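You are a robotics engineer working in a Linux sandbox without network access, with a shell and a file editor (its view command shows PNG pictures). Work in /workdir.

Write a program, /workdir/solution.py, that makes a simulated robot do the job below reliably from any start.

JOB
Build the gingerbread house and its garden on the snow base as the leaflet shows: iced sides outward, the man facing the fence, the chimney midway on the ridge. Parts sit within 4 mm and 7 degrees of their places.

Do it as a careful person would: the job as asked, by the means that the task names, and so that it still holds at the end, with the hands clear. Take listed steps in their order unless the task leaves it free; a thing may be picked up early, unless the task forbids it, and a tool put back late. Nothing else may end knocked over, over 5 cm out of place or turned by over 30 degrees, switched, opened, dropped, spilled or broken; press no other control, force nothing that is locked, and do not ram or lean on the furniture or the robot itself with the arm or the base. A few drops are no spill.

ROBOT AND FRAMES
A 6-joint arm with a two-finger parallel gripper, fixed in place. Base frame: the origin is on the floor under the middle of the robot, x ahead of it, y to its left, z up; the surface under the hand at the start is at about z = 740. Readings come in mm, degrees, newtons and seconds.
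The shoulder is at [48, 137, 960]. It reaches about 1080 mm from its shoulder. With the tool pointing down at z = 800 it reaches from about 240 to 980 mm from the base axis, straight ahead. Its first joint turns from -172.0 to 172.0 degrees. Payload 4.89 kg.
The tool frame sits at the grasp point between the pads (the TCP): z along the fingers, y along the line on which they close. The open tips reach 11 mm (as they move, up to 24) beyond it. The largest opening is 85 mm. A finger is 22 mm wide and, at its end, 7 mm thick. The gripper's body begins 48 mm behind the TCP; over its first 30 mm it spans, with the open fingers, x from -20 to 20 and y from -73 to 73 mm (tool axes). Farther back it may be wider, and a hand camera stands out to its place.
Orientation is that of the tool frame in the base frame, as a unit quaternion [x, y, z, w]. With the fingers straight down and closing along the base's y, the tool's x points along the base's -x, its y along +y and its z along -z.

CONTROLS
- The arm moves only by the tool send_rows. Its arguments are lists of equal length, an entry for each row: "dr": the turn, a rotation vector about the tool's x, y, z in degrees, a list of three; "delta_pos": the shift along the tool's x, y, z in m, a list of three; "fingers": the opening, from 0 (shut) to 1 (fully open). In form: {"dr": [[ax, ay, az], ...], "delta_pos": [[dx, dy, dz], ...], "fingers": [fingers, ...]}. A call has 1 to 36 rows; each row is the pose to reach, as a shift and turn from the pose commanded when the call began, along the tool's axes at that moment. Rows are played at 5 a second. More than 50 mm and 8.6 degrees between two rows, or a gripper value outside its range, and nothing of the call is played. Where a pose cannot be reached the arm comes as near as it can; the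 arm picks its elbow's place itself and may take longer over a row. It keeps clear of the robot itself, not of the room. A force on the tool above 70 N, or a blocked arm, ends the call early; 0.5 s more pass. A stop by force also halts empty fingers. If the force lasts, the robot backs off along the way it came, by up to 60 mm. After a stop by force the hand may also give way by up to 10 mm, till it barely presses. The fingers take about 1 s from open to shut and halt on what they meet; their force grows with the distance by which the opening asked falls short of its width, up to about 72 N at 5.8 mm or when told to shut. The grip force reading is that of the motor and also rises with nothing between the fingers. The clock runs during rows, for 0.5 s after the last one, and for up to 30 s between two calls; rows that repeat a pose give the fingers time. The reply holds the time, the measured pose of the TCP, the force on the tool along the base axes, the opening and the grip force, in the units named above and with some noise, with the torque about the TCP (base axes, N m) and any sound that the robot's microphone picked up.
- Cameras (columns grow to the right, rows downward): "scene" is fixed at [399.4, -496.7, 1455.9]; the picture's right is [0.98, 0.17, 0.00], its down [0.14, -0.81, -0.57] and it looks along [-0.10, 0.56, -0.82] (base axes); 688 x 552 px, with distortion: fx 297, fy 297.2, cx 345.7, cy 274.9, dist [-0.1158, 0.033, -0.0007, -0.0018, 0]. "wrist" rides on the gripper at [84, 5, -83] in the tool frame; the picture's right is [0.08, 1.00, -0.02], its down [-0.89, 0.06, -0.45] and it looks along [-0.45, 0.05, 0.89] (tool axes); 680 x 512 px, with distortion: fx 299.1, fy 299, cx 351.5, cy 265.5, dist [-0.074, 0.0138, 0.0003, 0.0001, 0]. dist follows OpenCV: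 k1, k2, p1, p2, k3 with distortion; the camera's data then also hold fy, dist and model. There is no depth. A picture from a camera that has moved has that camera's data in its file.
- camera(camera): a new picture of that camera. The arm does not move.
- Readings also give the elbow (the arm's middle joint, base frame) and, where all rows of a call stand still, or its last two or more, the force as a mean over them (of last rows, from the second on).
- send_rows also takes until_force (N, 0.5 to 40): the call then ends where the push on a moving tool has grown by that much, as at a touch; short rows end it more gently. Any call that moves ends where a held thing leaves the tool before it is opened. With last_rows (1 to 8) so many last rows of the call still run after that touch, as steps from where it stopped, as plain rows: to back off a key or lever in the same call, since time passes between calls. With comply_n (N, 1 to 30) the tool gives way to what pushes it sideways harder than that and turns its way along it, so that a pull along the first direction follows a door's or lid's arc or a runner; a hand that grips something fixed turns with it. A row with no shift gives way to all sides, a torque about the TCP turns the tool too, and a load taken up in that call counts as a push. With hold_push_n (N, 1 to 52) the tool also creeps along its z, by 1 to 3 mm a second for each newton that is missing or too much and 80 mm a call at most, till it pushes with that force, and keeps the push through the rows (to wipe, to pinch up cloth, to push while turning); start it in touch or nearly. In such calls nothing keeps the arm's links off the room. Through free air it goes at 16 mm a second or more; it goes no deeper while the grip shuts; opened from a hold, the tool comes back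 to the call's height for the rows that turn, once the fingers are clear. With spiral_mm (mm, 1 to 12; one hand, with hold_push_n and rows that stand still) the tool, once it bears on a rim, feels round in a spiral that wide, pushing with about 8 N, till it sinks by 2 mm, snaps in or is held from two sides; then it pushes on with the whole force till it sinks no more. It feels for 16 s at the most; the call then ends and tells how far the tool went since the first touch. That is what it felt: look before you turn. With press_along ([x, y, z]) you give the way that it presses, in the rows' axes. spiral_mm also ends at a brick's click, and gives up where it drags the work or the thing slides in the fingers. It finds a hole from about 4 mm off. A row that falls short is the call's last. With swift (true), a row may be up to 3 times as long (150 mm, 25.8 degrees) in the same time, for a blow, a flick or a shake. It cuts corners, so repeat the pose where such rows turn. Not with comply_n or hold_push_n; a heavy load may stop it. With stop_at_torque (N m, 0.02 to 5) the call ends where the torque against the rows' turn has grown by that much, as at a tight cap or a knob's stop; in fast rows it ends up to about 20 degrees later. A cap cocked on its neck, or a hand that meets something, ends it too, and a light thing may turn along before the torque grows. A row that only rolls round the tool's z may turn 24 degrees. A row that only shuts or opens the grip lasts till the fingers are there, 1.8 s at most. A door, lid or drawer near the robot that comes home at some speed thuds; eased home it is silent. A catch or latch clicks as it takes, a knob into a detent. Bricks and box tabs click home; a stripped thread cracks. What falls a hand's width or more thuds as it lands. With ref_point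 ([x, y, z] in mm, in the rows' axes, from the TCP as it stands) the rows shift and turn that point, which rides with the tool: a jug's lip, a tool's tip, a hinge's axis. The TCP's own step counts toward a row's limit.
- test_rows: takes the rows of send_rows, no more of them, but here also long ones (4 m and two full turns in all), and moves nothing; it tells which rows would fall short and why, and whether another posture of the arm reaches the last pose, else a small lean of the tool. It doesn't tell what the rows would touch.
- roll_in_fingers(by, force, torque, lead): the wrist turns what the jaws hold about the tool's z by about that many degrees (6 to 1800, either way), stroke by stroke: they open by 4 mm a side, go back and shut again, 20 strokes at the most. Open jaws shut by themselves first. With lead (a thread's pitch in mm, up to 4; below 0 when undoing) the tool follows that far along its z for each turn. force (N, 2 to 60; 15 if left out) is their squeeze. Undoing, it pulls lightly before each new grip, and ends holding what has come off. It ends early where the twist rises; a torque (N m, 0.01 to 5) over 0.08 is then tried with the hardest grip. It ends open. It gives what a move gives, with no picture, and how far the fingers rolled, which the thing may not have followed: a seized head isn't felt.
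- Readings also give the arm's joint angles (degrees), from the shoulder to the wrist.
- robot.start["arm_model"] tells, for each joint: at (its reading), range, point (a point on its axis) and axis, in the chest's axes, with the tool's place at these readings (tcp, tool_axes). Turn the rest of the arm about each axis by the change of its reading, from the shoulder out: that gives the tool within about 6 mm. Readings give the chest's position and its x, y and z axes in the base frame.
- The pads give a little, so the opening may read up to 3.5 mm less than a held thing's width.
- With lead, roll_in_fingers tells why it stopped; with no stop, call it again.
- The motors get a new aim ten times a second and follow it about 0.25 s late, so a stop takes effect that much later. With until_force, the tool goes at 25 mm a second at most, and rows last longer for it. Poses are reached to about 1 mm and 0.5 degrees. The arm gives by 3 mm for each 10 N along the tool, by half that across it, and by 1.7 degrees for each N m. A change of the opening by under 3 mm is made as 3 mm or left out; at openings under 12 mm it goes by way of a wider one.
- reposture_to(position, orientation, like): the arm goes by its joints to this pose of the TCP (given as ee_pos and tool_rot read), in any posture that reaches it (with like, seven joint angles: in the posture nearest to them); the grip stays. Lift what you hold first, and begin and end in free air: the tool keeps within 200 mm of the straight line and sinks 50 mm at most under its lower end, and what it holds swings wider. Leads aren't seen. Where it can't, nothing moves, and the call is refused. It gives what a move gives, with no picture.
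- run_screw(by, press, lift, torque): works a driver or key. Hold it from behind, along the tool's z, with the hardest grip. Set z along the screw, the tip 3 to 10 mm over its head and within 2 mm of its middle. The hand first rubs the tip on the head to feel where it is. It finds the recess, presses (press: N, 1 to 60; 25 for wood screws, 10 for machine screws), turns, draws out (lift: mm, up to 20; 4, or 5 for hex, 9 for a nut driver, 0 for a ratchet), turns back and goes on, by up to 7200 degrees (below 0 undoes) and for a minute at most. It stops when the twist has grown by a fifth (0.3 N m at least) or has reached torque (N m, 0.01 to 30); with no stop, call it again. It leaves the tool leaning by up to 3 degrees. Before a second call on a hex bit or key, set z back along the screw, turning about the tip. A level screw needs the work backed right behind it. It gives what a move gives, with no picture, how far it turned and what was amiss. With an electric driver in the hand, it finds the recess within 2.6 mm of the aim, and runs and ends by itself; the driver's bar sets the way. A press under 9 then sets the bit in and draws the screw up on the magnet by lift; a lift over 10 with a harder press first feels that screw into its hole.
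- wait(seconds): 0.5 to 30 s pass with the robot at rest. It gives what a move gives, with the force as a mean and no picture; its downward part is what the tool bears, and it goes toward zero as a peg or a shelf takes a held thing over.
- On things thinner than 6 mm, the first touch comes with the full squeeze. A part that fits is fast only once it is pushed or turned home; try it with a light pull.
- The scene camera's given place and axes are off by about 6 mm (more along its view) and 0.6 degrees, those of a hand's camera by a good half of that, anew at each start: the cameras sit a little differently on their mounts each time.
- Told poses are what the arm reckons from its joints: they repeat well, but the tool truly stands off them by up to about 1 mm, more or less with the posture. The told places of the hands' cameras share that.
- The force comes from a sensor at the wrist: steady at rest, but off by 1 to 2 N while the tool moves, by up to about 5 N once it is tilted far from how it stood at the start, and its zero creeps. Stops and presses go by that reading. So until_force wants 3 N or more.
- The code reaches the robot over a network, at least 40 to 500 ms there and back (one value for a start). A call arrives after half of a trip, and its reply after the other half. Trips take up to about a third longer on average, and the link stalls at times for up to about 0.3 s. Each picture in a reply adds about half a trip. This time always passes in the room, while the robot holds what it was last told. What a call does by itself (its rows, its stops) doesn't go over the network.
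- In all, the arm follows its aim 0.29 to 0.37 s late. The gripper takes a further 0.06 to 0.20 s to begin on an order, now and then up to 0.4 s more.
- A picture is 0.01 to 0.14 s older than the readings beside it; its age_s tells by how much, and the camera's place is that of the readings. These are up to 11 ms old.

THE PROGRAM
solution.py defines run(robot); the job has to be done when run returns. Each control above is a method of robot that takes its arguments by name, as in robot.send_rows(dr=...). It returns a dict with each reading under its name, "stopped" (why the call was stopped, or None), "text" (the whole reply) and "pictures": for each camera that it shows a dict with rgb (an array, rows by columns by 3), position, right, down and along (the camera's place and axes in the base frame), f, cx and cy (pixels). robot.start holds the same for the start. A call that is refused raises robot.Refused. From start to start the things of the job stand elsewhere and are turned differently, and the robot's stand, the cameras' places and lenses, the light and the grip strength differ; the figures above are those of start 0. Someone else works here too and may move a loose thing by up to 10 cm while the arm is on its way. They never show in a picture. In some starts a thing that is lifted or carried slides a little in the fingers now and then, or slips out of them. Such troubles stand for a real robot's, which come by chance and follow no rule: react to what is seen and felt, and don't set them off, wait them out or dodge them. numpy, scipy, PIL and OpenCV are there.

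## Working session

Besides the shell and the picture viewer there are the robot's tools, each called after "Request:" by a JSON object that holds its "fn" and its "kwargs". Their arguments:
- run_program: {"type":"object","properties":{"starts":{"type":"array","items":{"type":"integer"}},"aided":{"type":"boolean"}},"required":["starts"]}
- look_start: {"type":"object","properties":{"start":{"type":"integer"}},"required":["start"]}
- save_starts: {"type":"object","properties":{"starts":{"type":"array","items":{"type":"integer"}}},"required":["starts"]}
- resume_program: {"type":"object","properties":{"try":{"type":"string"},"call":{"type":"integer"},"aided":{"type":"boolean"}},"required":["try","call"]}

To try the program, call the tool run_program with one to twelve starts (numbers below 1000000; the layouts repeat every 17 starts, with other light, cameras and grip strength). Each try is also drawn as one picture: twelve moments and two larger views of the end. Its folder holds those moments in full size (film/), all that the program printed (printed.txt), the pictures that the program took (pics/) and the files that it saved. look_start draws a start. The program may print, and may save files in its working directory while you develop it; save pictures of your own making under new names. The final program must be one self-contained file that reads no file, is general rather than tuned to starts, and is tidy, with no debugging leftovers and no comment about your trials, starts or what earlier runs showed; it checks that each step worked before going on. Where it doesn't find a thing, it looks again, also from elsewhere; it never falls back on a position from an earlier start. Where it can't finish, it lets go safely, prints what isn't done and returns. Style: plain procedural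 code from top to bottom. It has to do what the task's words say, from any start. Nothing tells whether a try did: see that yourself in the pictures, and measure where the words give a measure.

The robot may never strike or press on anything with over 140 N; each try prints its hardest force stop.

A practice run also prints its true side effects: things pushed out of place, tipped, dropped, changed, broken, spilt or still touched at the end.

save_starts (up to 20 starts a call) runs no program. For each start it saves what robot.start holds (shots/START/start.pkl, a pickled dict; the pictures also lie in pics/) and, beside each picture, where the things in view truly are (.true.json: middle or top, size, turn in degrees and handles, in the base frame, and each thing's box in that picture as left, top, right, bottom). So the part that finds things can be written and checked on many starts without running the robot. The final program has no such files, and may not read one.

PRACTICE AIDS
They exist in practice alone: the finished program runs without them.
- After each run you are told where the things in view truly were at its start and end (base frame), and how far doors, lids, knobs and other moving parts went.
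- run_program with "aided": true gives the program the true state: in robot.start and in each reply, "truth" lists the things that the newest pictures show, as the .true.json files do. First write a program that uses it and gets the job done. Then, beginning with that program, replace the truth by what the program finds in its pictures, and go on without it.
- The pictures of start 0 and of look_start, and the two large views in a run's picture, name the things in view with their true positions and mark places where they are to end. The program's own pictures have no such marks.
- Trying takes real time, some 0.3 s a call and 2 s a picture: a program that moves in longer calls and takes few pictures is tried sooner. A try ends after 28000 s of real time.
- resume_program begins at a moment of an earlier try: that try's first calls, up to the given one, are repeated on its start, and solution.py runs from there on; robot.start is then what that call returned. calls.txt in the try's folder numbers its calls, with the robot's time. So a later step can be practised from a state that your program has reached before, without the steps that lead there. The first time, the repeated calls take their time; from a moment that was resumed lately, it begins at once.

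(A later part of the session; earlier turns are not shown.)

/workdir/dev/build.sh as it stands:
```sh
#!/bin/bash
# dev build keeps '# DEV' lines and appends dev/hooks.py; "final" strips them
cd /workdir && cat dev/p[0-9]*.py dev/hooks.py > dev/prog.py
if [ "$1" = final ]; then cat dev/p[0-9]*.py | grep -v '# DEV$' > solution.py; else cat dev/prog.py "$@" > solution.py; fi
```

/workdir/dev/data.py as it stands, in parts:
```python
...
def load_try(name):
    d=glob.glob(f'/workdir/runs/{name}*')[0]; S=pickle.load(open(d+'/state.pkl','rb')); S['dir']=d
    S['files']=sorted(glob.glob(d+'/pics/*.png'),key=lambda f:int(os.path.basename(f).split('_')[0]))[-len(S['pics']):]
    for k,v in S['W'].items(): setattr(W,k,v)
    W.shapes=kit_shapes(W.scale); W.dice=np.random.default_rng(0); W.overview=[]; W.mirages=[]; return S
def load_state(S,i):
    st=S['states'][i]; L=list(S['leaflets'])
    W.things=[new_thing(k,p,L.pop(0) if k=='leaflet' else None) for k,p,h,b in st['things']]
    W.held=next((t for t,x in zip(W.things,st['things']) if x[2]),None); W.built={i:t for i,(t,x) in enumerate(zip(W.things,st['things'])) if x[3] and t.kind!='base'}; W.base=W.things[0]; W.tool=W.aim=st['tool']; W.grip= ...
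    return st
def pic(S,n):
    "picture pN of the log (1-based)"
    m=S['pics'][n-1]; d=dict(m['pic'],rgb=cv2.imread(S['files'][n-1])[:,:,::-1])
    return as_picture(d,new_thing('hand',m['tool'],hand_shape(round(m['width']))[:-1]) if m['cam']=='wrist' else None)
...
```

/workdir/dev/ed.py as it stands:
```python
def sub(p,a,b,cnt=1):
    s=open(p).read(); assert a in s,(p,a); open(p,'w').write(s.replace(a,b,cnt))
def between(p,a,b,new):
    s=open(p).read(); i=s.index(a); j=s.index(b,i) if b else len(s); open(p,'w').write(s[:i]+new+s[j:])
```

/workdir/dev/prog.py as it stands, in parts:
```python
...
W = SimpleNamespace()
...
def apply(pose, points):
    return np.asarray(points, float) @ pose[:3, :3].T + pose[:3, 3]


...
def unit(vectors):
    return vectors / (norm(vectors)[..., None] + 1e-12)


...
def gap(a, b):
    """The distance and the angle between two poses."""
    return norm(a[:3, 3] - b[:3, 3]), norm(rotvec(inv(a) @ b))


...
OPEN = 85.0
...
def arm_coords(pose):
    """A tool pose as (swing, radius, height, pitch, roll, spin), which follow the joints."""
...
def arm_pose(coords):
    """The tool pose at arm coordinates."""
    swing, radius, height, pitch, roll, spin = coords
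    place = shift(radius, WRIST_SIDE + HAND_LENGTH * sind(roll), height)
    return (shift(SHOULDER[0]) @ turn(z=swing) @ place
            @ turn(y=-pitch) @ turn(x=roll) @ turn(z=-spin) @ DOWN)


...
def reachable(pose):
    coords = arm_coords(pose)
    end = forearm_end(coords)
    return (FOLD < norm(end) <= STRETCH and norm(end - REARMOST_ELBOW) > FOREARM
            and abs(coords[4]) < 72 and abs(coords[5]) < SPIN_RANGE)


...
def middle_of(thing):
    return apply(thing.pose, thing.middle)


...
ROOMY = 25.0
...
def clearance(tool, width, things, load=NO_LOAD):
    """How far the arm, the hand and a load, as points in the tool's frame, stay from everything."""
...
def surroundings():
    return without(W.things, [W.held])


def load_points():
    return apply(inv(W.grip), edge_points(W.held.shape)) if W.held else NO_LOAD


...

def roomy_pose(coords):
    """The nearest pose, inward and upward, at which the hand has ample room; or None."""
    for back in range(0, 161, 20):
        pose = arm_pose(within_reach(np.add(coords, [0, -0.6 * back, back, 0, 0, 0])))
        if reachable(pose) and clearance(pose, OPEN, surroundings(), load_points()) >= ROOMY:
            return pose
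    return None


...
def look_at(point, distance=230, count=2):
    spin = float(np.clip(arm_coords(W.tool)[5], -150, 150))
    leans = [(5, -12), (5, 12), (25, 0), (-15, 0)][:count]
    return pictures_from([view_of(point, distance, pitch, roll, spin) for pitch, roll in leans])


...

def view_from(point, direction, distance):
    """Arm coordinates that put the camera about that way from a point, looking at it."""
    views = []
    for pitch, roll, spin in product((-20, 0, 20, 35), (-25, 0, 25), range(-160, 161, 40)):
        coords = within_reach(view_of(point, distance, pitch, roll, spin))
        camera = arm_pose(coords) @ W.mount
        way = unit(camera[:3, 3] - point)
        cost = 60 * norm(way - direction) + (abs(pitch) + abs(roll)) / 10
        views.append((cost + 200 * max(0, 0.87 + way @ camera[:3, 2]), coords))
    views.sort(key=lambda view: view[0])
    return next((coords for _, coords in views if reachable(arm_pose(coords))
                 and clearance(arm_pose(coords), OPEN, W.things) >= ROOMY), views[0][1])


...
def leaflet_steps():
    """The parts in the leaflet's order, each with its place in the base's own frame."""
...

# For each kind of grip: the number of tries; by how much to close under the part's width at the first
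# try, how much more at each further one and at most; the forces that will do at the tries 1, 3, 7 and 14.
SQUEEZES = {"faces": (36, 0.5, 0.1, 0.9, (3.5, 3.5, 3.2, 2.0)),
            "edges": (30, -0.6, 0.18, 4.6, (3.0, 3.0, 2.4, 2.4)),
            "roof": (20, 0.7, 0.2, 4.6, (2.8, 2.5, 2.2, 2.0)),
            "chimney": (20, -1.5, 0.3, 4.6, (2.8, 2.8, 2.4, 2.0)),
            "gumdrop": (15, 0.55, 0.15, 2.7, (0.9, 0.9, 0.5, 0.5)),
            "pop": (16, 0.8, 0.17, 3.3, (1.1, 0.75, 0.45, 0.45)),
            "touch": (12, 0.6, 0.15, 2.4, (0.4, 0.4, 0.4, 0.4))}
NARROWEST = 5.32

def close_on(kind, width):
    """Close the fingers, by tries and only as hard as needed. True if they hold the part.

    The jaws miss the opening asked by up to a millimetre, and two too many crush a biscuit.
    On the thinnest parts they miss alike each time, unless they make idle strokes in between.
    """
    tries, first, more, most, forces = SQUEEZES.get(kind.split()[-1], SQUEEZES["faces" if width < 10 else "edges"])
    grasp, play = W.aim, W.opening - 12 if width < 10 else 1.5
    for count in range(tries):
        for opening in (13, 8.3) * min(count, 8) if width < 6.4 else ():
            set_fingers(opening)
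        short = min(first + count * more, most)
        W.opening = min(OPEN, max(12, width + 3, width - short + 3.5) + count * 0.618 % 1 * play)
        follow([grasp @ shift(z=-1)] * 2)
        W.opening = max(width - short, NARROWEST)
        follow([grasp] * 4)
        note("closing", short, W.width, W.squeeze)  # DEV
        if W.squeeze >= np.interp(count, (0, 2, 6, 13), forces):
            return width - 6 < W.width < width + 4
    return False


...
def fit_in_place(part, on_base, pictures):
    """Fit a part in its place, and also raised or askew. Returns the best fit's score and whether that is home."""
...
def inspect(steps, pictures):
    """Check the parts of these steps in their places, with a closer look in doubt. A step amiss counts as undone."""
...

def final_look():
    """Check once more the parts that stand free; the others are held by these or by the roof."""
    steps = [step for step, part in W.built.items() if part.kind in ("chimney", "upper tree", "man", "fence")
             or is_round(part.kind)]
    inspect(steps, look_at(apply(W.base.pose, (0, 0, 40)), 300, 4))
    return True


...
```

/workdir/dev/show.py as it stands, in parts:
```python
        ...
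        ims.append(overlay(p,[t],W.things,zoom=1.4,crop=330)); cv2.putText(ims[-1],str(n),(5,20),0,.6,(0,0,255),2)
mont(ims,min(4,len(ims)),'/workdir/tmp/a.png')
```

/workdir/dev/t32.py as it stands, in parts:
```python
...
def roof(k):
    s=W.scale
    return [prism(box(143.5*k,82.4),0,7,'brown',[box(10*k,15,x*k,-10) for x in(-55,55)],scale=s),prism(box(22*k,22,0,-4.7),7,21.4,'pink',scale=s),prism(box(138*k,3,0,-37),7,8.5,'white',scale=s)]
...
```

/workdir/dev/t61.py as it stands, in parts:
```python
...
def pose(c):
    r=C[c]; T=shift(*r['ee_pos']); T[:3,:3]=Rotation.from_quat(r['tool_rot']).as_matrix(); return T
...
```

```bash
cd /workdir; mkdir -p tmp/bak9 && cp dev/p[0-9]*.py tmp/bak9/; grep -l "def roomy_pose" dev/p[0-9]*.py; grep -l "def view_from" dev/p[0-9]*.py; grep -l "^SQUEEZES" dev/p[0-9]*.py; cd dev; python3 - <<'EOF'
from ed import *
import glob
def where(t): return next(p for p in sorted(glob.glob('p[0-9]*.py')) if t in open(p).read())
p=where('def roomy_pose')
sub(p,'''def roomy_pose(coords):
''','''def is_roomy(pose):
    """Whether the arm reaches a pose with ample room, however far the fingers are open."""
    return reachable(pose) and all(clearance(pose, opening, surroundings(), load_points()) >= room
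                                   for opening, room in ((OPEN, ROOMY), (45, 15), (10, 15)))


def roomy_pose(coords):
''')
sub(p,"        if reachable(pose) and clearance(pose, OPEN, surroundings(), load_points()) >= ROOMY:\n","        if is_roomy(pose):\n")
p=where('def view_from')
sub(p,'''    return next((coords for _, coords in views if reachable(arm_pose(coords))
                 and clearance(arm_pose(coords), OPEN, W.things) >= ROOMY), views[0][1])
''','''    return next((coords for _, coords in views if is_roomy(arm_pose(coords))), views[0][1])
''')
p=where('SQUEEZES = ')
between(p,'# For each kind of grip','NARROWEST = ','''# For each kind of grip: the number of tries; by how much to close under the part's width at the first
# try, how much more at each further one and at most; the forces that will do at the tries 1, 3, 7, 14 and 27.
SQUEEZES = {"faces": (36, 0.5, 0.1, 0.9, (3.5, 3.5, 3.2, 2.0, 0.9)),
            "edges": (30, -0.6, 0.18, 4.6, (3.0, 3.0, 2.4, 2.4, 2.4)),
            "roof": (20, 0.7, 0.2, 4.6, (2.8, 2.5, 2.2, 2.0, 2.0)),
            "chimney": (20, -1.5, 0.3, 4.6, (2.8, 2.8, 2.4, 2.0, 2.0)),
            "gumdrop": (15, 0.55, 0.15, 2.7, (0.9, 0.9, 0.5, 0.5, 0.5)),
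            "pop": (16, 0.8, 0.17, 3.3, (1.1, 0.75, 0.45, 0.45, 0.45)),
            "touch": (12, 0.6, 0.15, 2.4, (0.4, 0.4, 0.4, 0.4, 0.4))}
''')
sub(p,'(0, 2, 6, 13), forces','(0, 2, 6, 13, 26), forces')
p=where('def final_look')
sub(p,'''    """Check once more the parts that stand free; the others are held by these or by the roof."""''','''    """Check once more the parts that stand free, and the roof too if the chimney is no longer on it."""''')
sub(p,'''    inspect(steps, look_at(apply(W.base.pose, (0, 0, 40)), 300, 4))
''','''    pictures = look_at(apply(W.base.pose, (0, 0, 40)), 300, 4)
    inspect(steps, pictures)
    if all(part.kind != "chimney" for part in W.built.values()):
        inspect([step for step, part in W.built.items() if part.kind == "roof"], pictures)
''')
EOF
cd ..; dev/build.sh final; diff tmp/final1.py solution.py; python3 dev/lint.py; cd dev; cat > t63.py <<'EOF'
from data import *
import prog
S=load_try('048_start287')
i=[i for i,s in enumerate(S['states']) if s['text'].startswith('c359')][0]
load_state(S,i); W.held=None
t=[t for t in W.built.values() if t.kind=='lower tree'][0]
for side in (-1,1):
    p=roomy_pose(view_from(middle_of(t),unit(t.pose[:3,:3]@(0.3,side,0)+(0,0,1.25)),220))
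    print(np.round(p[:3,3]),np.round(arm_coords(p)[3:]),[round(clearance(p,w,W.things),1) for w in (0,10,25,35,60,85)])
i=[i for i,s in enumerate(S['states']) if s['text'].startswith('c861')][0]
load_state(S,i); W.held=None; W.steps=leaflet_steps()
P=[pic(S,n) for n in range(162,166)]
for k,on in W.steps:
    if k=='roof':
        r=min((t for t in W.things if t.kind=='roof'),key=lambda t:gap(t.pose,W.base.pose@on)[0]); print(fit_in_place(r,on,P),middle_of(r))
EOF
python3 t63.py
```

```text
dev/p6_travel.py
dev/p7_icing.py
dev/p9_job.py
1170a1171,1176
> def is_roomy(pose):
>     """Whether the arm reaches a pose with ample room, however far the fingers are open."""
>     return reachable(pose) and all(clearance(pose, opening, surroundings(), load_points()) >= room
>                                    for opening, room in ((OPEN, ROOMY), (45, 15), (10, 15)))
> 
> 
1175c1181
<         if reachable(pose) and clearance(pose, OPEN, surroundings(), load_points()) >= ROOMY:
---
>         if is_roomy(pose):
1390,1391c1396
<     return next((coords for _, coords in views if reachable(arm_pose(coords))
<                  and clearance(arm_pose(coords), OPEN, W.things) >= ROOMY), views[0][1])
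---
>     return next((coords for _, coords in views if is_roomy(arm_pose(coords))), views[0][1])
1878,1885c1883,1890
< # try, how much more at each further one and at most; the forces that will do at the tries 1, 3, 7 and 14.
< SQUEEZES = {"faces": (36, 0.5, 0.1, 0.9, (3.5, 3.5, 3.2, 2.0)),
<             "edges": (30, -0.6, 0.18, 4.6, (3.0, 3.0, 2.4, 2.4)),
<             "roof": (20, 0.7, 0.2, 4.6, (2.8, 2.5, 2.2, 2.0)),
<             "chimney": (20, -1.5, 0.3, 4.6, (2.8, 2.8, 2.4, 2.0)),
<             "gumdrop": (15, 0.55, 0.15, 2.7, (0.9, 0.9, 0.5, 0.5)),
<             "pop": (16, 0.8, 0.17, 3.3, (1.1, 0.75, 0.45, 0.45)),
<             "touch": (12, 0.6, 0.15, 2.4, (0.4, 0.4, 0.4, 0.4))}
---
> # try, how much more at each further one and at most; the forces that will do at the tries 1, 3, 7, 14 and 27.
> SQUEEZES = {"faces": (36, 0.5, 0.1, 0.9, (3.5, 3.5, 3.2, 2.0, 0.9)),
>             "edges": (30, -0.6, 0.18, 4.6, (3.0, 3.0, 2.4, 2.4, 2.4)),
>             "roof": (20, 0.7, 0.2, 4.6, (2.8, 2.5, 2.2, 2.0, 2.0)),
>             "chimney": (20, -1.5, 0.3, 4.6, (2.8, 2.8, 2.4, 2.0, 2.0)),
>             "gumdrop": (15, 0.55, 0.15, 2.7, (0.9, 0.9, 0.5, 0.5, 0.5)),
>             "pop": (16, 0.8, 0.17, 3.3, (1.1, 0.75, 0.45, 0.45, 0.45)),
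>             "touch": (12, 0.6, 0.15, 2.4, (0.4, 0.4, 0.4, 0.4, 0.4))}
1905c1910
<         if W.squeeze >= np.interp(count, (0, 2, 6, 13), forces):
---
>         if W.squeeze >= np.interp(count, (0, 2, 6, 13, 26), forces):
2384c2389
<     """Check once more the parts that stand free; the others are held by these or by the roof."""
---
>     """Check once more the parts that stand free, and the roof too if the chimney is no longer on it."""
2387c2392,2395
<     inspect(steps, look_at(apply(W.base.pose, (0, 0, 40)), 300, 4))
---
>     pictures = look_at(apply(W.base.pose, (0, 0, 40)), 300, 4)
>     inspect(steps, pictures)
>     if all(part.kind != "chimney" for part in W.built.values()):
>         inspect([step for step, part in W.built.items() if part.kind == "roof"], pictures)
unused top ['run']
unused grips_for {'scale'}
W ['aim', 'astray', 'base', 'built', 'clutter', 'dice', 'force', 'grip', 'heights', 'held', 'held_width', 'mirages', 'mount', 'mount_error', 'opening', 'origin', 'overview', 'picture', 'robot', 'scale', 'shapes', 'spots', 'squeeze', 'steps', 'table', 'things', 'tool', 'track', 'white', 'width'] unused set()
long [] note [] 2438
no doc ['reachable', 'take_reading', 'set_fingers', 'take_picture']
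[699. 437. 907.] [ 35.  -0. -40.] [25.0, 25.0, 25.0, 25.0, 25.0, 25.0]
[716. 470. 912.] [ -20.   -0. -160.] [25.0, 25.0, 25.0, 25.0, 25.0, 25.0]
(np.float64(0.271500432882059), np.False_) [764.96 402.06 847.94]
(np.float64(0.6834245858485063), np.True_) [788.64 309.94 856.77]
```

```bash
cd /workdir; grep -n "def grips_for" -A18 solution.py; cp solution.py tmp/final2.py
```

```text
1489:def grips_for(kind, scale):
1490-    """Ways to hold a part at that scale, the firmest first: a cost, the tool's pose on the part, and the width.
1491-
1492-    A roof is gripped across only: squeezed lengthwise, its holes would miss the pegs.
1493-    A fence is best gripped by its ends, as it turns easily between pads on its faces.
1494-    """
1495-    grips = list(righting_grips() if "gumdrop" in kind else edge_grips(kind))
1496-    for spin, extra in {"fence": ((90, 0), (0, 4)), "chimney": ((0, 0), (90, 1))}.get(kind, [(0, 0)]):
1497-        grips += [(cost + extra, tips, width) for cost, tips, width in face_grips(kind, spin)]
1498-    found = []
1499-    for (cost, tips, width), side in product(grips, (0, 180)):
1500-        tool = tips @ turn(z=side) @ shift(z=-tip_reach(width))
1501-        foot_hidden = is_round(kind) and tool[2, 0] > 0.4
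1502-        found.append((cost + 3 * foot_hidden, tool, width))
1503-    return sorted(found, key=lambda grip: grip[0])
1504-
1505-
1506-# ---------------------------------------------------------------- planning a move
1507-
```

Request:
{"fn": "run_program", "kwargs": {"starts": [296,297,298,299,300,301,302,303,304,305]}}

```text
start 296: the program ran to its end; ended at 1781 s after 824 calls; force stops 0; side effects: none; picture: runs/049_start296/film.png
truly, at the start (base frame, mm): snow base middle [618.0, 459.0, 748.0], turned -99.0 degrees; window gable middle [677.0, 766.0, 802.0], turned 110.0 degrees; door gable middle [713.0, 778.0, 802.0], turned 110.0 degrees; side wall middle [641.0, 753.0, 778.0], turned 110.0 degrees; roof panel middle [288.0, 652.0, 750.0], turned -83.0 degrees; lower tree half middle [750.0, 219.0, 779.0], turned 106.0 degrees; upper tree half middle [774.0, 133.0, 778.0], turned -74.0 degrees; biscuit fence middle [677.0, 198.0, 765.0], turned 106.0 degrees; cake pop middle [368.0, 522.0, 747.0], turned 33.0 degrees; side wall middle [606.0, 740.0, 778.0], turned 110.0 degrees; roof panel middle [521.0, 140.0, 750.0], turned 180.0 degrees; lower tree half middle [713.0, 209.0, 779.0], turned 106.0 degrees; upper tree half middle [738.0, 122.0, 778.0], turned -74.0 degrees; biscuit fence middle [641.0, 188.0, 765.0], turned 106.0 degrees; cake pop middle [408.0, 368.0, 747.0], turned 13.0 degrees; gingerbread man middle [701.0, 112.0, 780.0], turned 106.0 degrees
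truly, at the end (base frame, mm): snow base middle [617.0, 458.0, 748.0], turned -98.0 degrees; window gable middle [719.0, 443.0, 804.0], turned 82.0 degrees; door gable middle [611.0, 458.0, 804.0], turned -98.0 degrees; roof panel middle [671.0, 490.0, 843.0], turned 172.0 degrees; lower tree half middle [649.0, 344.0, 781.0], turned -99.0 degrees; upper tree half middle [649.0, 344.0, 798.0], turned -9.0 degrees; biscuit fence middle [509.0, 416.0, 767.0], turned -99.0 degrees; cake pop middle [577.0, 510.0, 778.0], turned 64.0 degrees; roof panel middle [660.0, 411.0, 843.0], turned -8.0 degrees; lower tree half middle [681.0, 557.0, 781.0], turned 82.0 degrees; upper tree half middle [681.0, 557.0, 798.0], turned -8.0 degrees; biscuit fence middle [525.0, 530.0, 767.0], turned 82.0 degrees; cake pop middle [581.0, 564.0, 778.0], turned 1.0 degrees; gingerbread man middle [554.0, 379.0, 782.0], turned -98.0 degrees; biscuit chimney middle [665.0, 450.0, 882.0], turned 82.0 degrees; red gumdrop middle [580.0, 463.0, 757.0], turned 137.0 degrees
The house and its garden are built.

start 297: the program ran to its end; ended at 1612 s after 875 calls; force stops 0; side effects: none; picture: runs/049_start297/film.png
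truly, at the start (base frame, mm): snow base middle [773.0, -389.0, 749.0], turned -133.0 degrees; window gable middle [974.0, -254.0, 805.0], turned -135.0 degrees; door gable middle [1002.0, -282.0, 805.0], turned -135.0 degrees; side wall middle [946.0, -226.0, 780.0], turned 45.0 degrees; roof panel middle [665.0, -136.0, 751.0], turned 122.0 degrees; lower tree half middle [702.0, -653.0, 781.0], turned 40.0 degrees; upper tree half middle [631.0, -713.0, 780.0], turned -140.0 degrees; biscuit fence middle [651.0, -593.0, 767.0], turned 40.0 degrees; cake pop middle [536.0, -322.0, 748.0], turned 169.0 degrees; side wall middle [918.0, -199.0, 780.0], turned 45.0 degrees; roof panel middle [509.0, -522.0, 751.0], turned -120.0 degrees; lower tree half middle [677.0, -623.0, 781.0], turned -140.0 degrees; upper tree half middle [605.0, -683.0, 780.0], turned -140.0 degrees; biscuit fence middle [626.0, -563.0, 767.0], turned 40.0 degrees; cake pop middle [404.0, -545.0, 748.0], turned -78.0 degrees; gingerbread man middle [580.0, -653.0, 782.0], turned 40.0 degrees
truly, at the end (base frame, mm): snow base middle [770.0, -388.0, 749.0], turned -132.0 degrees; window gable middle [849.0, -460.0, 807.0], turned 48.0 degrees; door gable middle [765.0, -383.0, 807.0], turned -132.0 degrees; side wall middle [771.0, -461.0, 782.0], turned -42.0 degrees; roof panel middle [779.0, -453.0, 848.0], turned -42.0 degrees; lower tree half middle [731.0, -505.0, 783.0], turned 48.0 degrees; upper tree half middle [732.0, -505.0, 801.0], turned 138.0 degrees; biscuit fence middle [652.0, -361.0, 769.0], turned 48.0 degrees; cake pop middle [765.0, -319.0, 780.0], turned 29.0 degrees; roof panel middle [834.0, -390.0, 848.0], turned 138.0 degrees; lower tree half middle [882.0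, -339.0, 783.0], turned 48.0 degrees; upper tree half middle [882.0, -339.0, 801.0], turned 138.0 degrees; biscuit fence middle [732.0, -272.0, 769.0], turned 48.0 degrees; cake pop middle [800.0, -275.0, 780.0], turned -24.0 degrees; gingerbread man middle [669.0, -419.0, 784.0], turned -132.0 degrees; biscuit chimney middle [807.0, -422.0, 888.0], turned 48.0 degrees
The house and its garden are built.

start 298: the program ran to its end; ended at 1617 s after 895 calls; force stops 0; side effects: none; picture: runs/049_start298/film.png
truly, at the start (base frame, mm): snow base middle [691.0, 259.0, 741.0], turned -78.0 degrees; window gable middle [831.0, 504.0, 792.0], turned 56.0 degrees; door gable middle [801.0, 524.0, 792.0], turned 56.0 degrees; side wall middle [771.0, 543.0, 769.0], turned 56.0 degrees; roof panel middle [604.0, 485.0, 743.0], turned -110.0 degrees; lower tree half middle [812.0, 16.0, 770.0], turned 92.0 degrees; upper tree half middle [814.0, -69.0, 769.0], turned -88.0 degrees; biscuit fence middle [740.0, 14.0, 757.0], turned 92.0 degrees; cake pop middle [881.0, -160.0, 740.0], turned 90.0 degrees; side wall middle [742.0, 563.0, 769.0], turned -124.0 degrees; roof panel middle [594.0, -129.0, 743.0], turned 103.0 degrees; lower tree half middle [776.0, 15.0, 770.0], turned 92.0 degrees; upper tree half middle [779.0, -70.0, 769.0], turned -88.0 degrees; biscuit fence middle [704.0, 13.0, 757.0], turned 92.0 degrees; cake pop middle [826.0, -189.0, 740.0], turned -152.0 degrees; gingerbread man middle [743.0, -71.0, 771.0], turned 92.0 degrees
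truly, at the end (base frame, mm): snow base middle [690.0, 260.0, 741.0], turned -78.0 degrees; window gable middle [785.0, 280.0, 794.0], turned 102.0 degrees; door gable middle [683.0, 258.0, 794.0], turned -78.0 degrees; roof panel middle [742.0, 232.0, 831.0], turned 12.0 degrees; lower tree half middle [712.0, 369.0, 772.0], turned -78.0 degrees; upper tree half middle [756.0, 170.0, 788.0], turned -168.0 degrees; biscuit fence middle [584.0, 293.0, 759.0], turned 103.0 degrees; cake pop middle [622.0, 341.0, 769.0], turned 11.0 degrees; side wall middle [724.0, 317.0, 771.0], turned -168.0 degrees; roof panel middle [726.0, 306.0, 831.0], turned -168.0 degrees; lower tree half middle [756.0, 170.0, 772.0], turned 102.0 degrees; upper tree half middle [713.0, 369.0, 788.0], turned 12.0 degrees; biscuit fence middle [608.0, 185.0, 759.0], turned 102.0 degrees; cake pop middle [636.0, 292.0, 769.0], turned 83.0 degrees; gingerbread man middle [659.0, 168.0, 773.0], turned -78.0 degrees; biscuit chimney middle [735.0, 269.0, 868.0], turned 102.0 degrees
The house and its garden are built.

start 299: the program ran to its end; ended at 3815 s after 1983 calls; force stops 0; side effects: none; picture: runs/049_start299/film.png
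truly, at the start (base frame, mm): snow base middle [522.0, 331.0, 744.0], turned -108.0 degrees; window gable middle [847.0, 530.0, 795.0], turned 82.0 degrees; door gable middle [811.0, 535.0, 795.0], turned 82.0 degrees; side wall middle [775.0, 540.0, 773.0], turned 82.0 degrees; roof panel middle [473.0, 601.0, 746.0], turned 64.0 degrees; lower tree half middle [824.0, 70.0, 774.0], turned 75.0 degrees; upper tree half middle [801.0, -12.0, 773.0], turned -105.0 degrees; biscuit fence middle [754.0, 89.0, 760.0], turned 75.0 degrees; cake pop middle [651.0, -131.0, 743.0], turned 53.0 degrees; side wall middle [740.0, 545.0, 773.0], turned 82.0 degrees; roof panel middle [594.0, 15.0, 746.0], turned -103.0 degrees; lower tree half middle [789.0, 80.0, 774.0], turned 75.0 degrees; upper tree half middle [766.0, -2.0, 773.0], turned -105.0 degrees; biscuit fence middle [720.0, 99.0, 760.0], turned 75.0 degrees; cake pop middle [426.0, 48.0, 743.0], turned 147.0 degrees; gingerbread man middle [732.0, 7.0, 774.0], turned 75.0 degrees
truly, at the end (base frame, mm): snow base middle [522.0, 331.0, 744.0], turned -108.0 degrees; window gable middle [615.0, 300.0, 797.0], turned 72.0 degrees; side wall middle [550.0, 270.0, 774.0], turned -18.0 degrees; roof panel middle [578.0, 353.0, 835.0], turned 162.0 degrees; roof panel middle [553.0, 281.0, 835.0], turned -18.0 degrees; biscuit fence middle [487.0, -7.0, 739.0], turned -50.0 degrees; biscuit chimney middle [566.0, 316.0, 871.0], turned 72.0 degrees; runner stone middle [577.0, -289.0, 744.0], turned -9.0 degrees; flour drawer middle [601.0, -426.0, 755.0], turned -59.0 degrees; setting nut middle [697.0, -260.0, 746.0], turned -145.0 degrees; spacer pillar middle [701.0, -312.0, 757.0], turned -50.0 degrees
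Trying again, as the fingers did not get hold of the fence.
Trying again, as the fingers did not get hold of the fence.
Trying again, as the fingers did not get hold of the fence.
Trying again, as the fingers did not get hold of the fence.
Trying again, as the fingers did not get hold of the fence.
Trying again, as the fingers did not get hold of the fence.
Trying again, as the fingers did not get hold of the fence.
Trying again, as the fingers did not get hold of the fence.
Trying again, as the fingers did not get hold of the fence.
Trying again, as the fingers did not get hold of the fence.
Not in place: fence

start 300: the program ran to its end; ended at 2163 s after 1045 calls; force stops 0; side effects: none; picture: runs/049_start300/film.png
truly, at the start (base frame, mm): snow base middle [629.0, 275.0, 746.0], turned -81.0 degrees; window gable middle [748.0, 543.0, 801.0], turned 91.0 degrees; door gable middle [709.0, 542.0, 801.0], turned 91.0 degrees; side wall middle [670.0, 541.0, 777.0], turned 91.0 degrees; roof panel middle [474.0, 597.0, 748.0], turned 101.0 degrees; lower tree half middle [751.0, 65.0, 778.0], turned 96.0 degrees; upper tree half middle [761.0, -27.0, 777.0], turned -84.0 degrees; biscuit fence middle [673.0, 57.0, 763.0], turned 96.0 degrees; cake pop middle [889.0, -111.0, 744.0], turned -152.0 degrees; side wall middle [631.0, 541.0, 777.0], turned 91.0 degrees; roof panel middle [407.0, -17.0, 748.0], turned -5.0 degrees; lower tree half middle [712.0, 61.0, 778.0], turned 96.0 degrees; upper tree half middle [722.0, -32.0, 777.0], turned -84.0 degrees; biscuit fence middle [634.0, 53.0, 763.0], turned 96.0 degrees; cake pop middle [711.0, -171.0, 744.0], turned 170.0 degrees; gingerbread man middle [683.0, -36.0, 779.0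], turned 96.0 degrees
truly, at the end (base frame, mm): snow base middle [628.0, 276.0, 746.0], turned -81.0 degrees; window gable middle [733.0, 292.0, 804.0], turned 99.0 degrees; door gable middle [621.0, 275.0, 804.0], turned -81.0 degrees; side wall middle [685.0, 231.0, 779.0], turned 9.0 degrees; roof panel middle [670.0, 325.0, 844.0], turned -171.0 degrees; lower tree half middle [694.0, 173.0, 780.0], turned -81.0 degrees; upper tree half middle [660.0, 395.0, 797.0], turned -170.0 degrees; biscuit fence middle [515.0, 319.0, 765.0], turned 99.0 degrees; cake pop middle [559.0, 370.0, 777.0], turned -9.0 degrees; side wall middle [669.0, 337.0, 779.0], turned -171.0 degrees; roof panel middle [683.0, 242.0, 844.0], turned 9.0 degrees; lower tree half middle [660.0, 394.0, 780.0], turned 99.0 degrees; upper tree half middle [694.0, 174.0, 797.0], turned -171.0 degrees; biscuit fence middle [533.0, 200.0, 765.0], turned 99.0 degrees; cake pop middle [571.0, 315.0, 777.0], turned 110.0 degrees; gingerbread man middle [589.0, 178.0, 781.0], turned -81.0 degrees
Trying again, as the fingers did not get hold of the roof.
The house and its garden are built.

start 301: the program ran to its end; ended at 1558 s after 814 calls; force stops 0; side effects: none; picture: runs/049_start301/film.png
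truly, at the start (base frame, mm): snow base middle [762.0, 134.0, 740.0], turned -91.0 degrees; window gable middle [889.0, 421.0, 792.0], turned 86.0 degrees; door gable middle [852.0, 424.0, 792.0], turned 86.0 degrees; side wall middle [816.0, 427.0, 769.0], turned 86.0 degrees; roof panel middle [590.0, 347.0, 742.0], turned -118.0 degrees; lower tree half middle [838.0, -115.0, 770.0], turned -109.0 degrees; upper tree half middle [814.0, -198.0, 769.0], turned -107.0 degrees; biscuit fence middle [769.0, -94.0, 756.0], turned 73.0 degrees; cake pop middle [607.0, -168.0, 739.0], turned 155.0 degrees; side wall middle [780.0, 429.0, 769.0], turned 86.0 degrees; roof panel middle [549.0, 17.0, 742.0], turned 164.0 degrees; lower tree half middle [804.0, -105.0, 770.0], turned 73.0 degrees; upper tree half middle [779.0, -187.0, 769.0], turned -107.0 degrees; biscuit fence middle [734.0, -84.0, 756.0], turned 73.0 degrees; cake pop middle [722.0, -326.0, 739.0], turned 86.0 degrees; gingerbread man middle [744.0, -177.0, 771.0], turned 73.0 degrees
truly, at the end (base frame, mm): snow base middle [762.0, 134.0, 740.0], turned -91.0 degrees; window gable middle [861.0, 132.0, 794.0], turned 89.0 degrees; door gable middle [755.0, 134.0, 794.0], turned -91.0 degrees; side wall middle [807.0, 83.0, 771.0], turned -1.0 degrees; roof panel middle [809.0, 172.0, 832.0], turned 179.0 degrees; lower tree half middle [810.0, 236.0, 772.0], turned 89.0 degrees; upper tree half middle [806.0, 29.0, 788.0], turned 179.0 degrees; biscuit fence middle [663.0, 80.0, 758.0], turned 89.0 degrees; cake pop middle [717.0, 179.0, 769.0], turned 73.0 degrees; roof panel middle [808.0, 94.0, 832.0], turned -1.0 degrees; lower tree half middle [806.0, 29.0, 772.0], turned -91.0 degrees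; upper tree half middle [810.0, 237.0, 788.0], turned -1.0 degrees; biscuit fence middle [665.0, 190.0, 758.0], turned 89.0 degrees; cake pop middle [714.0, 230.0, 769.0], turned -1.0 degrees; gingerbread man middle [710.0, 50.0, 773.0], turned -91.0 degrees; biscuit chimney middle [808.0, 133.0, 869.0], turned -91.0 degrees
The house and its garden are built.

start 302: the program ran to its end; ended at 1538 s after 849 calls; force stops 0; side effects: none; picture: runs/049_start302/film.png
truly, at the start (base frame, mm): snow base middle [726.0, 247.0, 747.0], turned -84.0 degrees; window gable middle [762.0, 477.0, 799.0], turned 81.0 degrees; door gable middle [798.0, 472.0, 799.0], turned 81.0 degrees; side wall middle [727.0, 482.0, 776.0], turned 81.0 degrees; roof panel middle [443.0, 415.0, 749.0], turned -35.0 degrees; lower tree half middle [780.0, 12.0, 777.0], turned 93.0 degrees; upper tree half middle [783.0, -74.0, 776.0], turned -87.0 degrees; biscuit fence middle [707.0, 8.0, 763.0], turned 93.0 degrees; cake pop middle [532.0, 144.0, 746.0], turned -89.0 degrees; side wall middle [691.0, 488.0, 776.0], turned 81.0 degrees; roof panel middle [549.0, -43.0, 749.0], turned -104.0 degrees; lower tree half middle [743.0, 10.0, 777.0], turned 93.0 degrees; upper tree half middle [747.0, -76.0, 776.0], turned -87.0 degrees; biscuit fence middle [671.0, 7.0, 763.0], turned 93.0 degrees; cake pop middle [879.0, -162.0, 746.0], turned -115.0 degrees; gingerbread man middle [711.0, -77.0, 778.0], turned 93.0 degrees
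truly, at the end (base frame, mm): snow base middle [726.0, 246.0, 747.0], turned -84.0 degrees; window gable middle [824.0, 256.0, 801.0], turned 96.0 degrees; door gable middle [719.0, 246.0, 801.0], turned -84.0 degrees; side wall middle [777.0, 202.0, 778.0], turned 6.0 degrees; roof panel middle [776.0, 213.0, 838.0], turned 5.0 degrees; lower tree half middle [781.0, 148.0, 779.0], turned -85.0 degrees; upper tree half middle [781.0, 148.0, 795.0], turned 5.0 degrees; biscuit fence middle [635.0, 181.0, 765.0], turned 95.0 degrees; cake pop middle [675.0, 286.0, 776.0], turned 64.0 degrees; roof panel middle [767.0, 289.0, 838.0], turned -175.0 degrees; lower tree half middle [761.0, 353.0, 779.0], turned 96.0 degrees; upper tree half middle [761.0, 353.0, 795.0], turned 6.0 degrees; biscuit fence middle [623.0, 292.0, 765.0], turned 96.0 degrees; cake pop middle [667.0, 336.0, 776.0], turned -11.0 degrees; gingerbread man middle [685.0, 158.0, 780.0], turned -84.0 degrees; biscuit chimney middle [773.0, 251.0, 875.0], turned -85.0 degrees
The house and its garden are built.

start 303: the program ran to its end; ended at 1414 s after 776 calls; force stops 0; side effects: none; picture: runs/049_start303/film.png
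truly, at the start (base frame, mm): snow base middle [641.0, 232.0, 742.0], turned -96.0 degrees; window gable middle [773.0, 482.0, 792.0], turned 89.0 degrees; door gable middle [808.0, 482.0, 792.0], turned 89.0 degrees; side wall middle [738.0, 483.0, 770.0], turned 89.0 degrees; roof panel middle [503.0, 500.0, 744.0], turned -162.0 degrees; lower tree half middle [762.0, -7.0, 770.0], turned 88.0 degrees; upper tree half middle [759.0, -90.0, 770.0], turned -92.0 degrees; biscuit fence middle [692.0, -4.0, 758.0], turned 88.0 degrees; cake pop middle [659.0, -256.0, 741.0], turned -6.0 degrees; side wall middle [703.0, 484.0, 770.0], turned 89.0 degrees; roof panel middle [556.0, -58.0, 744.0], turned -102.0 degrees; lower tree half middle [727.0, -6.0, 770.0], turned 88.0 degrees; upper tree half middle [724.0, -89.0, 770.0], turned -92.0 degrees; biscuit fence middle [656.0, -3.0, 758.0], turned 88.0 degrees; cake pop middle [601.0, -190.0, 741.0], turned -61.0 degrees; gingerbread man middle [689.0, -88.0, 771.0], turned 88.0 degrees
truly, at the end (base frame, mm): snow base middle [639.0, 234.0, 742.0], turned -96.0 degrees; window gable middle [734.0, 225.0, 794.0], turned 84.0 degrees; door gable middle [633.0, 235.0, 794.0], turned -96.0 degrees; side wall middle [678.0, 182.0, 771.0], turned -6.0 degrees; roof panel middle [688.0, 267.0, 830.0], turned 174.0 degrees; lower tree half middle [674.0, 130.0, 772.0], turned 84.0 degrees; upper tree half middle [694.0, 329.0, 788.0], turned 174.0 degrees; biscuit fence middle [540.0, 191.0, 759.0], turned 84.0 degrees; cake pop middle [601.0, 331.0, 770.0], turned -22.0 degrees; roof panel middle [679.0, 193.0, 830.0], turned -6.0 degrees; lower tree half middle [694.0, 329.0, 772.0], turned 84.0 degrees; upper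 tree half middle [674.0, 130.0, 788.0], turned 174.0 degrees; biscuit fence middle [551.0, 298.0, 759.0], turned 84.0 degrees; cake pop middle [599.0, 281.0, 770.0], turned 70.0 degrees; gingerbread man middle [583.0, 158.0, 773.0], turned -96.0 degrees; biscuit chimney middle [683.0, 230.0, 866.0], turned -96.0 degrees
The house and its garden are built.

start 304: the program ran to its end; ended at 1495 s after 837 calls; force stops 0; side effects: none; picture: runs/049_start304/film.png
truly, at the start (base frame, mm): snow base middle [729.0, 337.0, 754.0], turned -74.0 degrees; window gable middle [789.0, 606.0, 811.0], turned 93.0 degrees; door gable middle [829.0, 608.0, 811.0], turned 93.0 degrees; side wall middle [749.0, 604.0, 786.0], turned 93.0 degrees; roof panel middle [611.0, 593.0, 756.0], turned -99.0 degrees; lower tree half middle [868.0, 119.0, 787.0], turned -84.0 degrees; upper tree half middle [875.0, 24.0, 786.0], turned -86.0 degrees; biscuit fence middle [788.0, 113.0, 772.0], turned 94.0 degrees; cake pop middle [712.0, -77.0, 753.0], turned 67.0 degrees; side wall middle [709.0, 602.0, 786.0], turned 93.0 degrees; roof panel middle [504.0, 72.0, 756.0], turned 28.0 degrees; lower tree half middle [828.0, 116.0, 787.0], turned 94.0 degrees; upper tree half middle [835.0, 21.0, 786.0], turned -86.0 degrees; biscuit fence middle [748.0, 110.0, 772.0], turned 94.0 degrees; cake pop middle [655.0, -21.0, 753.0], turned 101.0 degrees; gingerbread man middle [795.0, 18.0, 788.0], turned 94.0 degrees
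truly, at the end (base frame, mm): snow base middle [729.0, 337.0, 754.0], turned -74.0 degrees; window gable middle [834.0, 367.0, 814.0], turned 106.0 degrees; door gable middle [721.0, 335.0, 814.0], turned -74.0 degrees; side wall middle [792.0, 298.0, 788.0], turned 16.0 degrees; roof panel middle [766.0, 392.0, 856.0], turned -164.0 degrees; lower tree half middle [746.0, 461.0, 789.0], turned 106.0 degrees; upper tree half middle [746.0, 462.0, 807.0], turned -164.0 degrees; biscuit fence middle [641.0, 248.0, 774.0], turned 106.0 degrees; cake pop middle [647.0, 424.0, 786.0], turned 0.0 degrees; roof panel middle [789.0, 310.0, 856.0], turned 16.0 degrees; lower tree half middle [809.0, 241.0, 789.0], turned -74.0 degrees; upper tree half middle [809.0, 241.0, 807.0], turned -164.0 degrees; biscuit fence middle [608.0, 367.0, 774.0], turned 106.0 degrees; cake pop middle [666.0, 370.0, 786.0], turned 89.0 degrees; gingerbread man middle [701.0, 232.0, 790.0], turned -74.0 degrees; biscuit chimney middle [778.0, 351.0, 896.0], turned -74.0 degrees
The house and its garden are built.

start 305: the program ran to its end; ended at 1505 s after 825 calls; force stops 0; side effects: none; picture: runs/049_start305/film.png
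truly, at the start (base frame, mm): snow base middle [757.0, -156.0, 754.0], turned -92.0 degrees; window gable middle [793.0, 97.0, 809.0], turned 93.0 degrees; door gable middle [832.0, 100.0, 809.0], turned 93.0 degrees; side wall middle [754.0, 95.0, 784.0], turned 93.0 degrees; roof panel middle [620.0, 195.0, 756.0], turned -96.0 degrees; lower tree half middle [842.0, -371.0, 785.0], turned 89.0 degrees; upper tree half middle [840.0, -463.0, 784.0], turned -91.0 degrees; biscuit fence middle [764.0, -369.0, 771.0], turned 89.0 degrees; cake pop middle [392.0, -339.0, 752.0], turned -31.0 degrees; side wall middle [715.0, 93.0, 784.0], turned 93.0 degrees; roof panel middle [603.0, -389.0, 756.0], turned -171.0 degrees; lower tree half middle [803.0, -370.0, 785.0], turned 89.0 degrees; upper tree half middle [801.0, -463.0, 784.0], turned -91.0 degrees; biscuit fence middle [725.0, -368.0, 771.0], turned 89.0 degrees; cake pop middle [943.0, -382.0, 752.0], turned -79.0 degrees; gingerbread man middle [762.0, -462.0, 787.0], turned 89.0 degrees
truly, at the end (base frame, mm): snow base middle [756.0, -157.0, 754.0], turned -92.0 degrees; window gable middle [862.0, -160.0, 811.0], turned 88.0 degrees; door gable middle [749.0, -156.0, 811.0], turned -92.0 degrees; side wall middle [804.0, -212.0, 787.0], turned -2.0 degrees; roof panel middle [805.0, -200.0, 852.0], turned -2.0 degrees; lower tree half middle [802.0, -269.0, 788.0], turned -92.0 degrees; upper tree half middle [802.0, -270.0, 805.0], turned 179.0 degrees; biscuit fence middle [654.0, -93.0, 773.0], turned -92.0 degrees; cake pop middle [706.0, -52.0, 784.0], turned -41.0 degrees; roof panel middle [806.0, -117.0, 852.0], turned 178.0 degrees; lower tree half middle [810.0, -47.0, 788.0], turned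 88.0 degrees; upper tree half middle [810.0, -47.0, 805.0], turned -2.0 degrees; biscuit fence middle [649.0, -213.0, 773.0], turned 88.0 degrees; cake pop middle [708.0, -107.0, 784.0], turned 71.0 degrees; gingerbread man middle [700.0, -246.0, 789.0], turned -92.0 degrees; biscuit chimney middle [806.0, -158.0, 892.0], turned -92.0 degrees
The house and its garden are built.
```

```bash
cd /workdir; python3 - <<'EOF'
import glob,os
L=[l.split() for l in open('runs/049_start299/calls.txt') if l[0].isdigit()]
fs=sorted(glob.glob('runs/049_start299/pics/*_wrist.png'),key=lambda f:int(os.path.basename(f).split('_')[0]))
cams=[int(l[0]) for l in L if l[3]=='camera']
fs=fs[-len(cams):]
print([(i,c) for i,c in enumerate(cams) if 740<c<1130])
EOF
```

```text
[(116, 749), (117, 751), (118, 754), (119, 756), (120, 768), (121, 792), (122, 794), (123, 797), (124, 799), (125, 815), (126, 830), (127, 833), (128, 835), (129, 838), (130, 840), (131, 866), (132, 871), (133, 882), (134, 885), (135, 887), (136, 889), (137, 891), (138, 893), (139, 895), (140, 897), (141, 899), (142, 901), (143, 903), (144, 905), (145, 907), (146, 909), (147, 911), (148, 913), (149, 915), (150, 917), (151, 919), (152, 921), (153, 923), (154, 926), (155, 928), (156, 954), (157, 960), (158, 962), (159, 988), (160, 993), (161, 1004), (162, 1007), (163, 1009), (164, 1012), (165, 1014), (166, 1083), (167, 1085), (168, 1087), (169, 1089), (170, 1091), (171, 1093), (172, 1095), (173, 1097), (174, 1099), (175, 1101), (176, 1103), (177, 1105), (178, 1107), (179, 1109), (180, 1112), (181, 1114)]
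```

View /workdir/runs/049_start299/film.png

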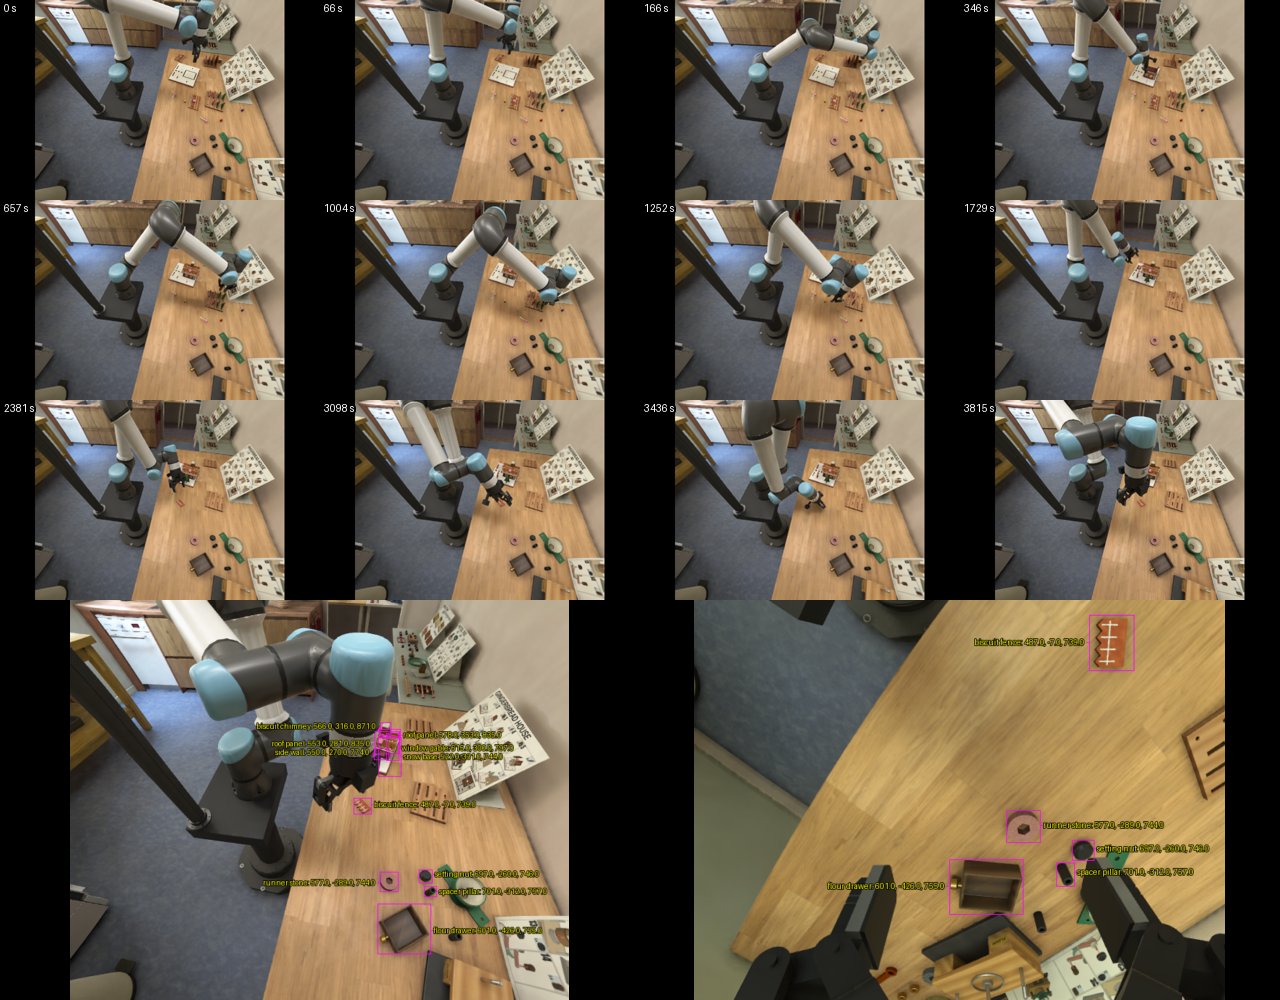

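```bash
cd /workdir; cmp solution.py tmp/final2.py; cat > dev/seq.py <<'EOF'
# seq.py TRY i j k ... : montage of the try's i-th pictures (0-based) with their call numbers
import sys,glob,os,cv2,numpy as np
d='/workdir/runs/'+sys.argv[1]
L=[l.split() for l in open(d+'/calls.txt') if l[0].isdigit()]
cams=[int(l[0]) for l in L if l[3]=='camera']
fs=sorted(glob.glob(d+'/pics/*_wrist.png'),key=lambda f:int(os.path.basename(f).split('_')[0]))[-len(cams):]
ims=[]
for i in map(int,sys.argv[2:]):
    im=cv2.resize(cv2.imread(fs[i]),(476,358),interpolation=cv2.INTER_AREA); cv2.putText(im,f'{i} c{cams[i]}',(5,22),0,.7,(0,0,255),2); ims.append(im)
while len(ims)%4: ims.append(ims[0]*0)
cv2.imwrite('/workdir/tmp/a.png',np.vstack([np.hstack(ims[k:k+4]) for k in range(0,len(ims),4)]))
EOF
python3 dev/seq.py 049_start299 124 125 126 127 128 130 131 132 133 134 155 156 157 159 160 161
```

```text
(no output)
```

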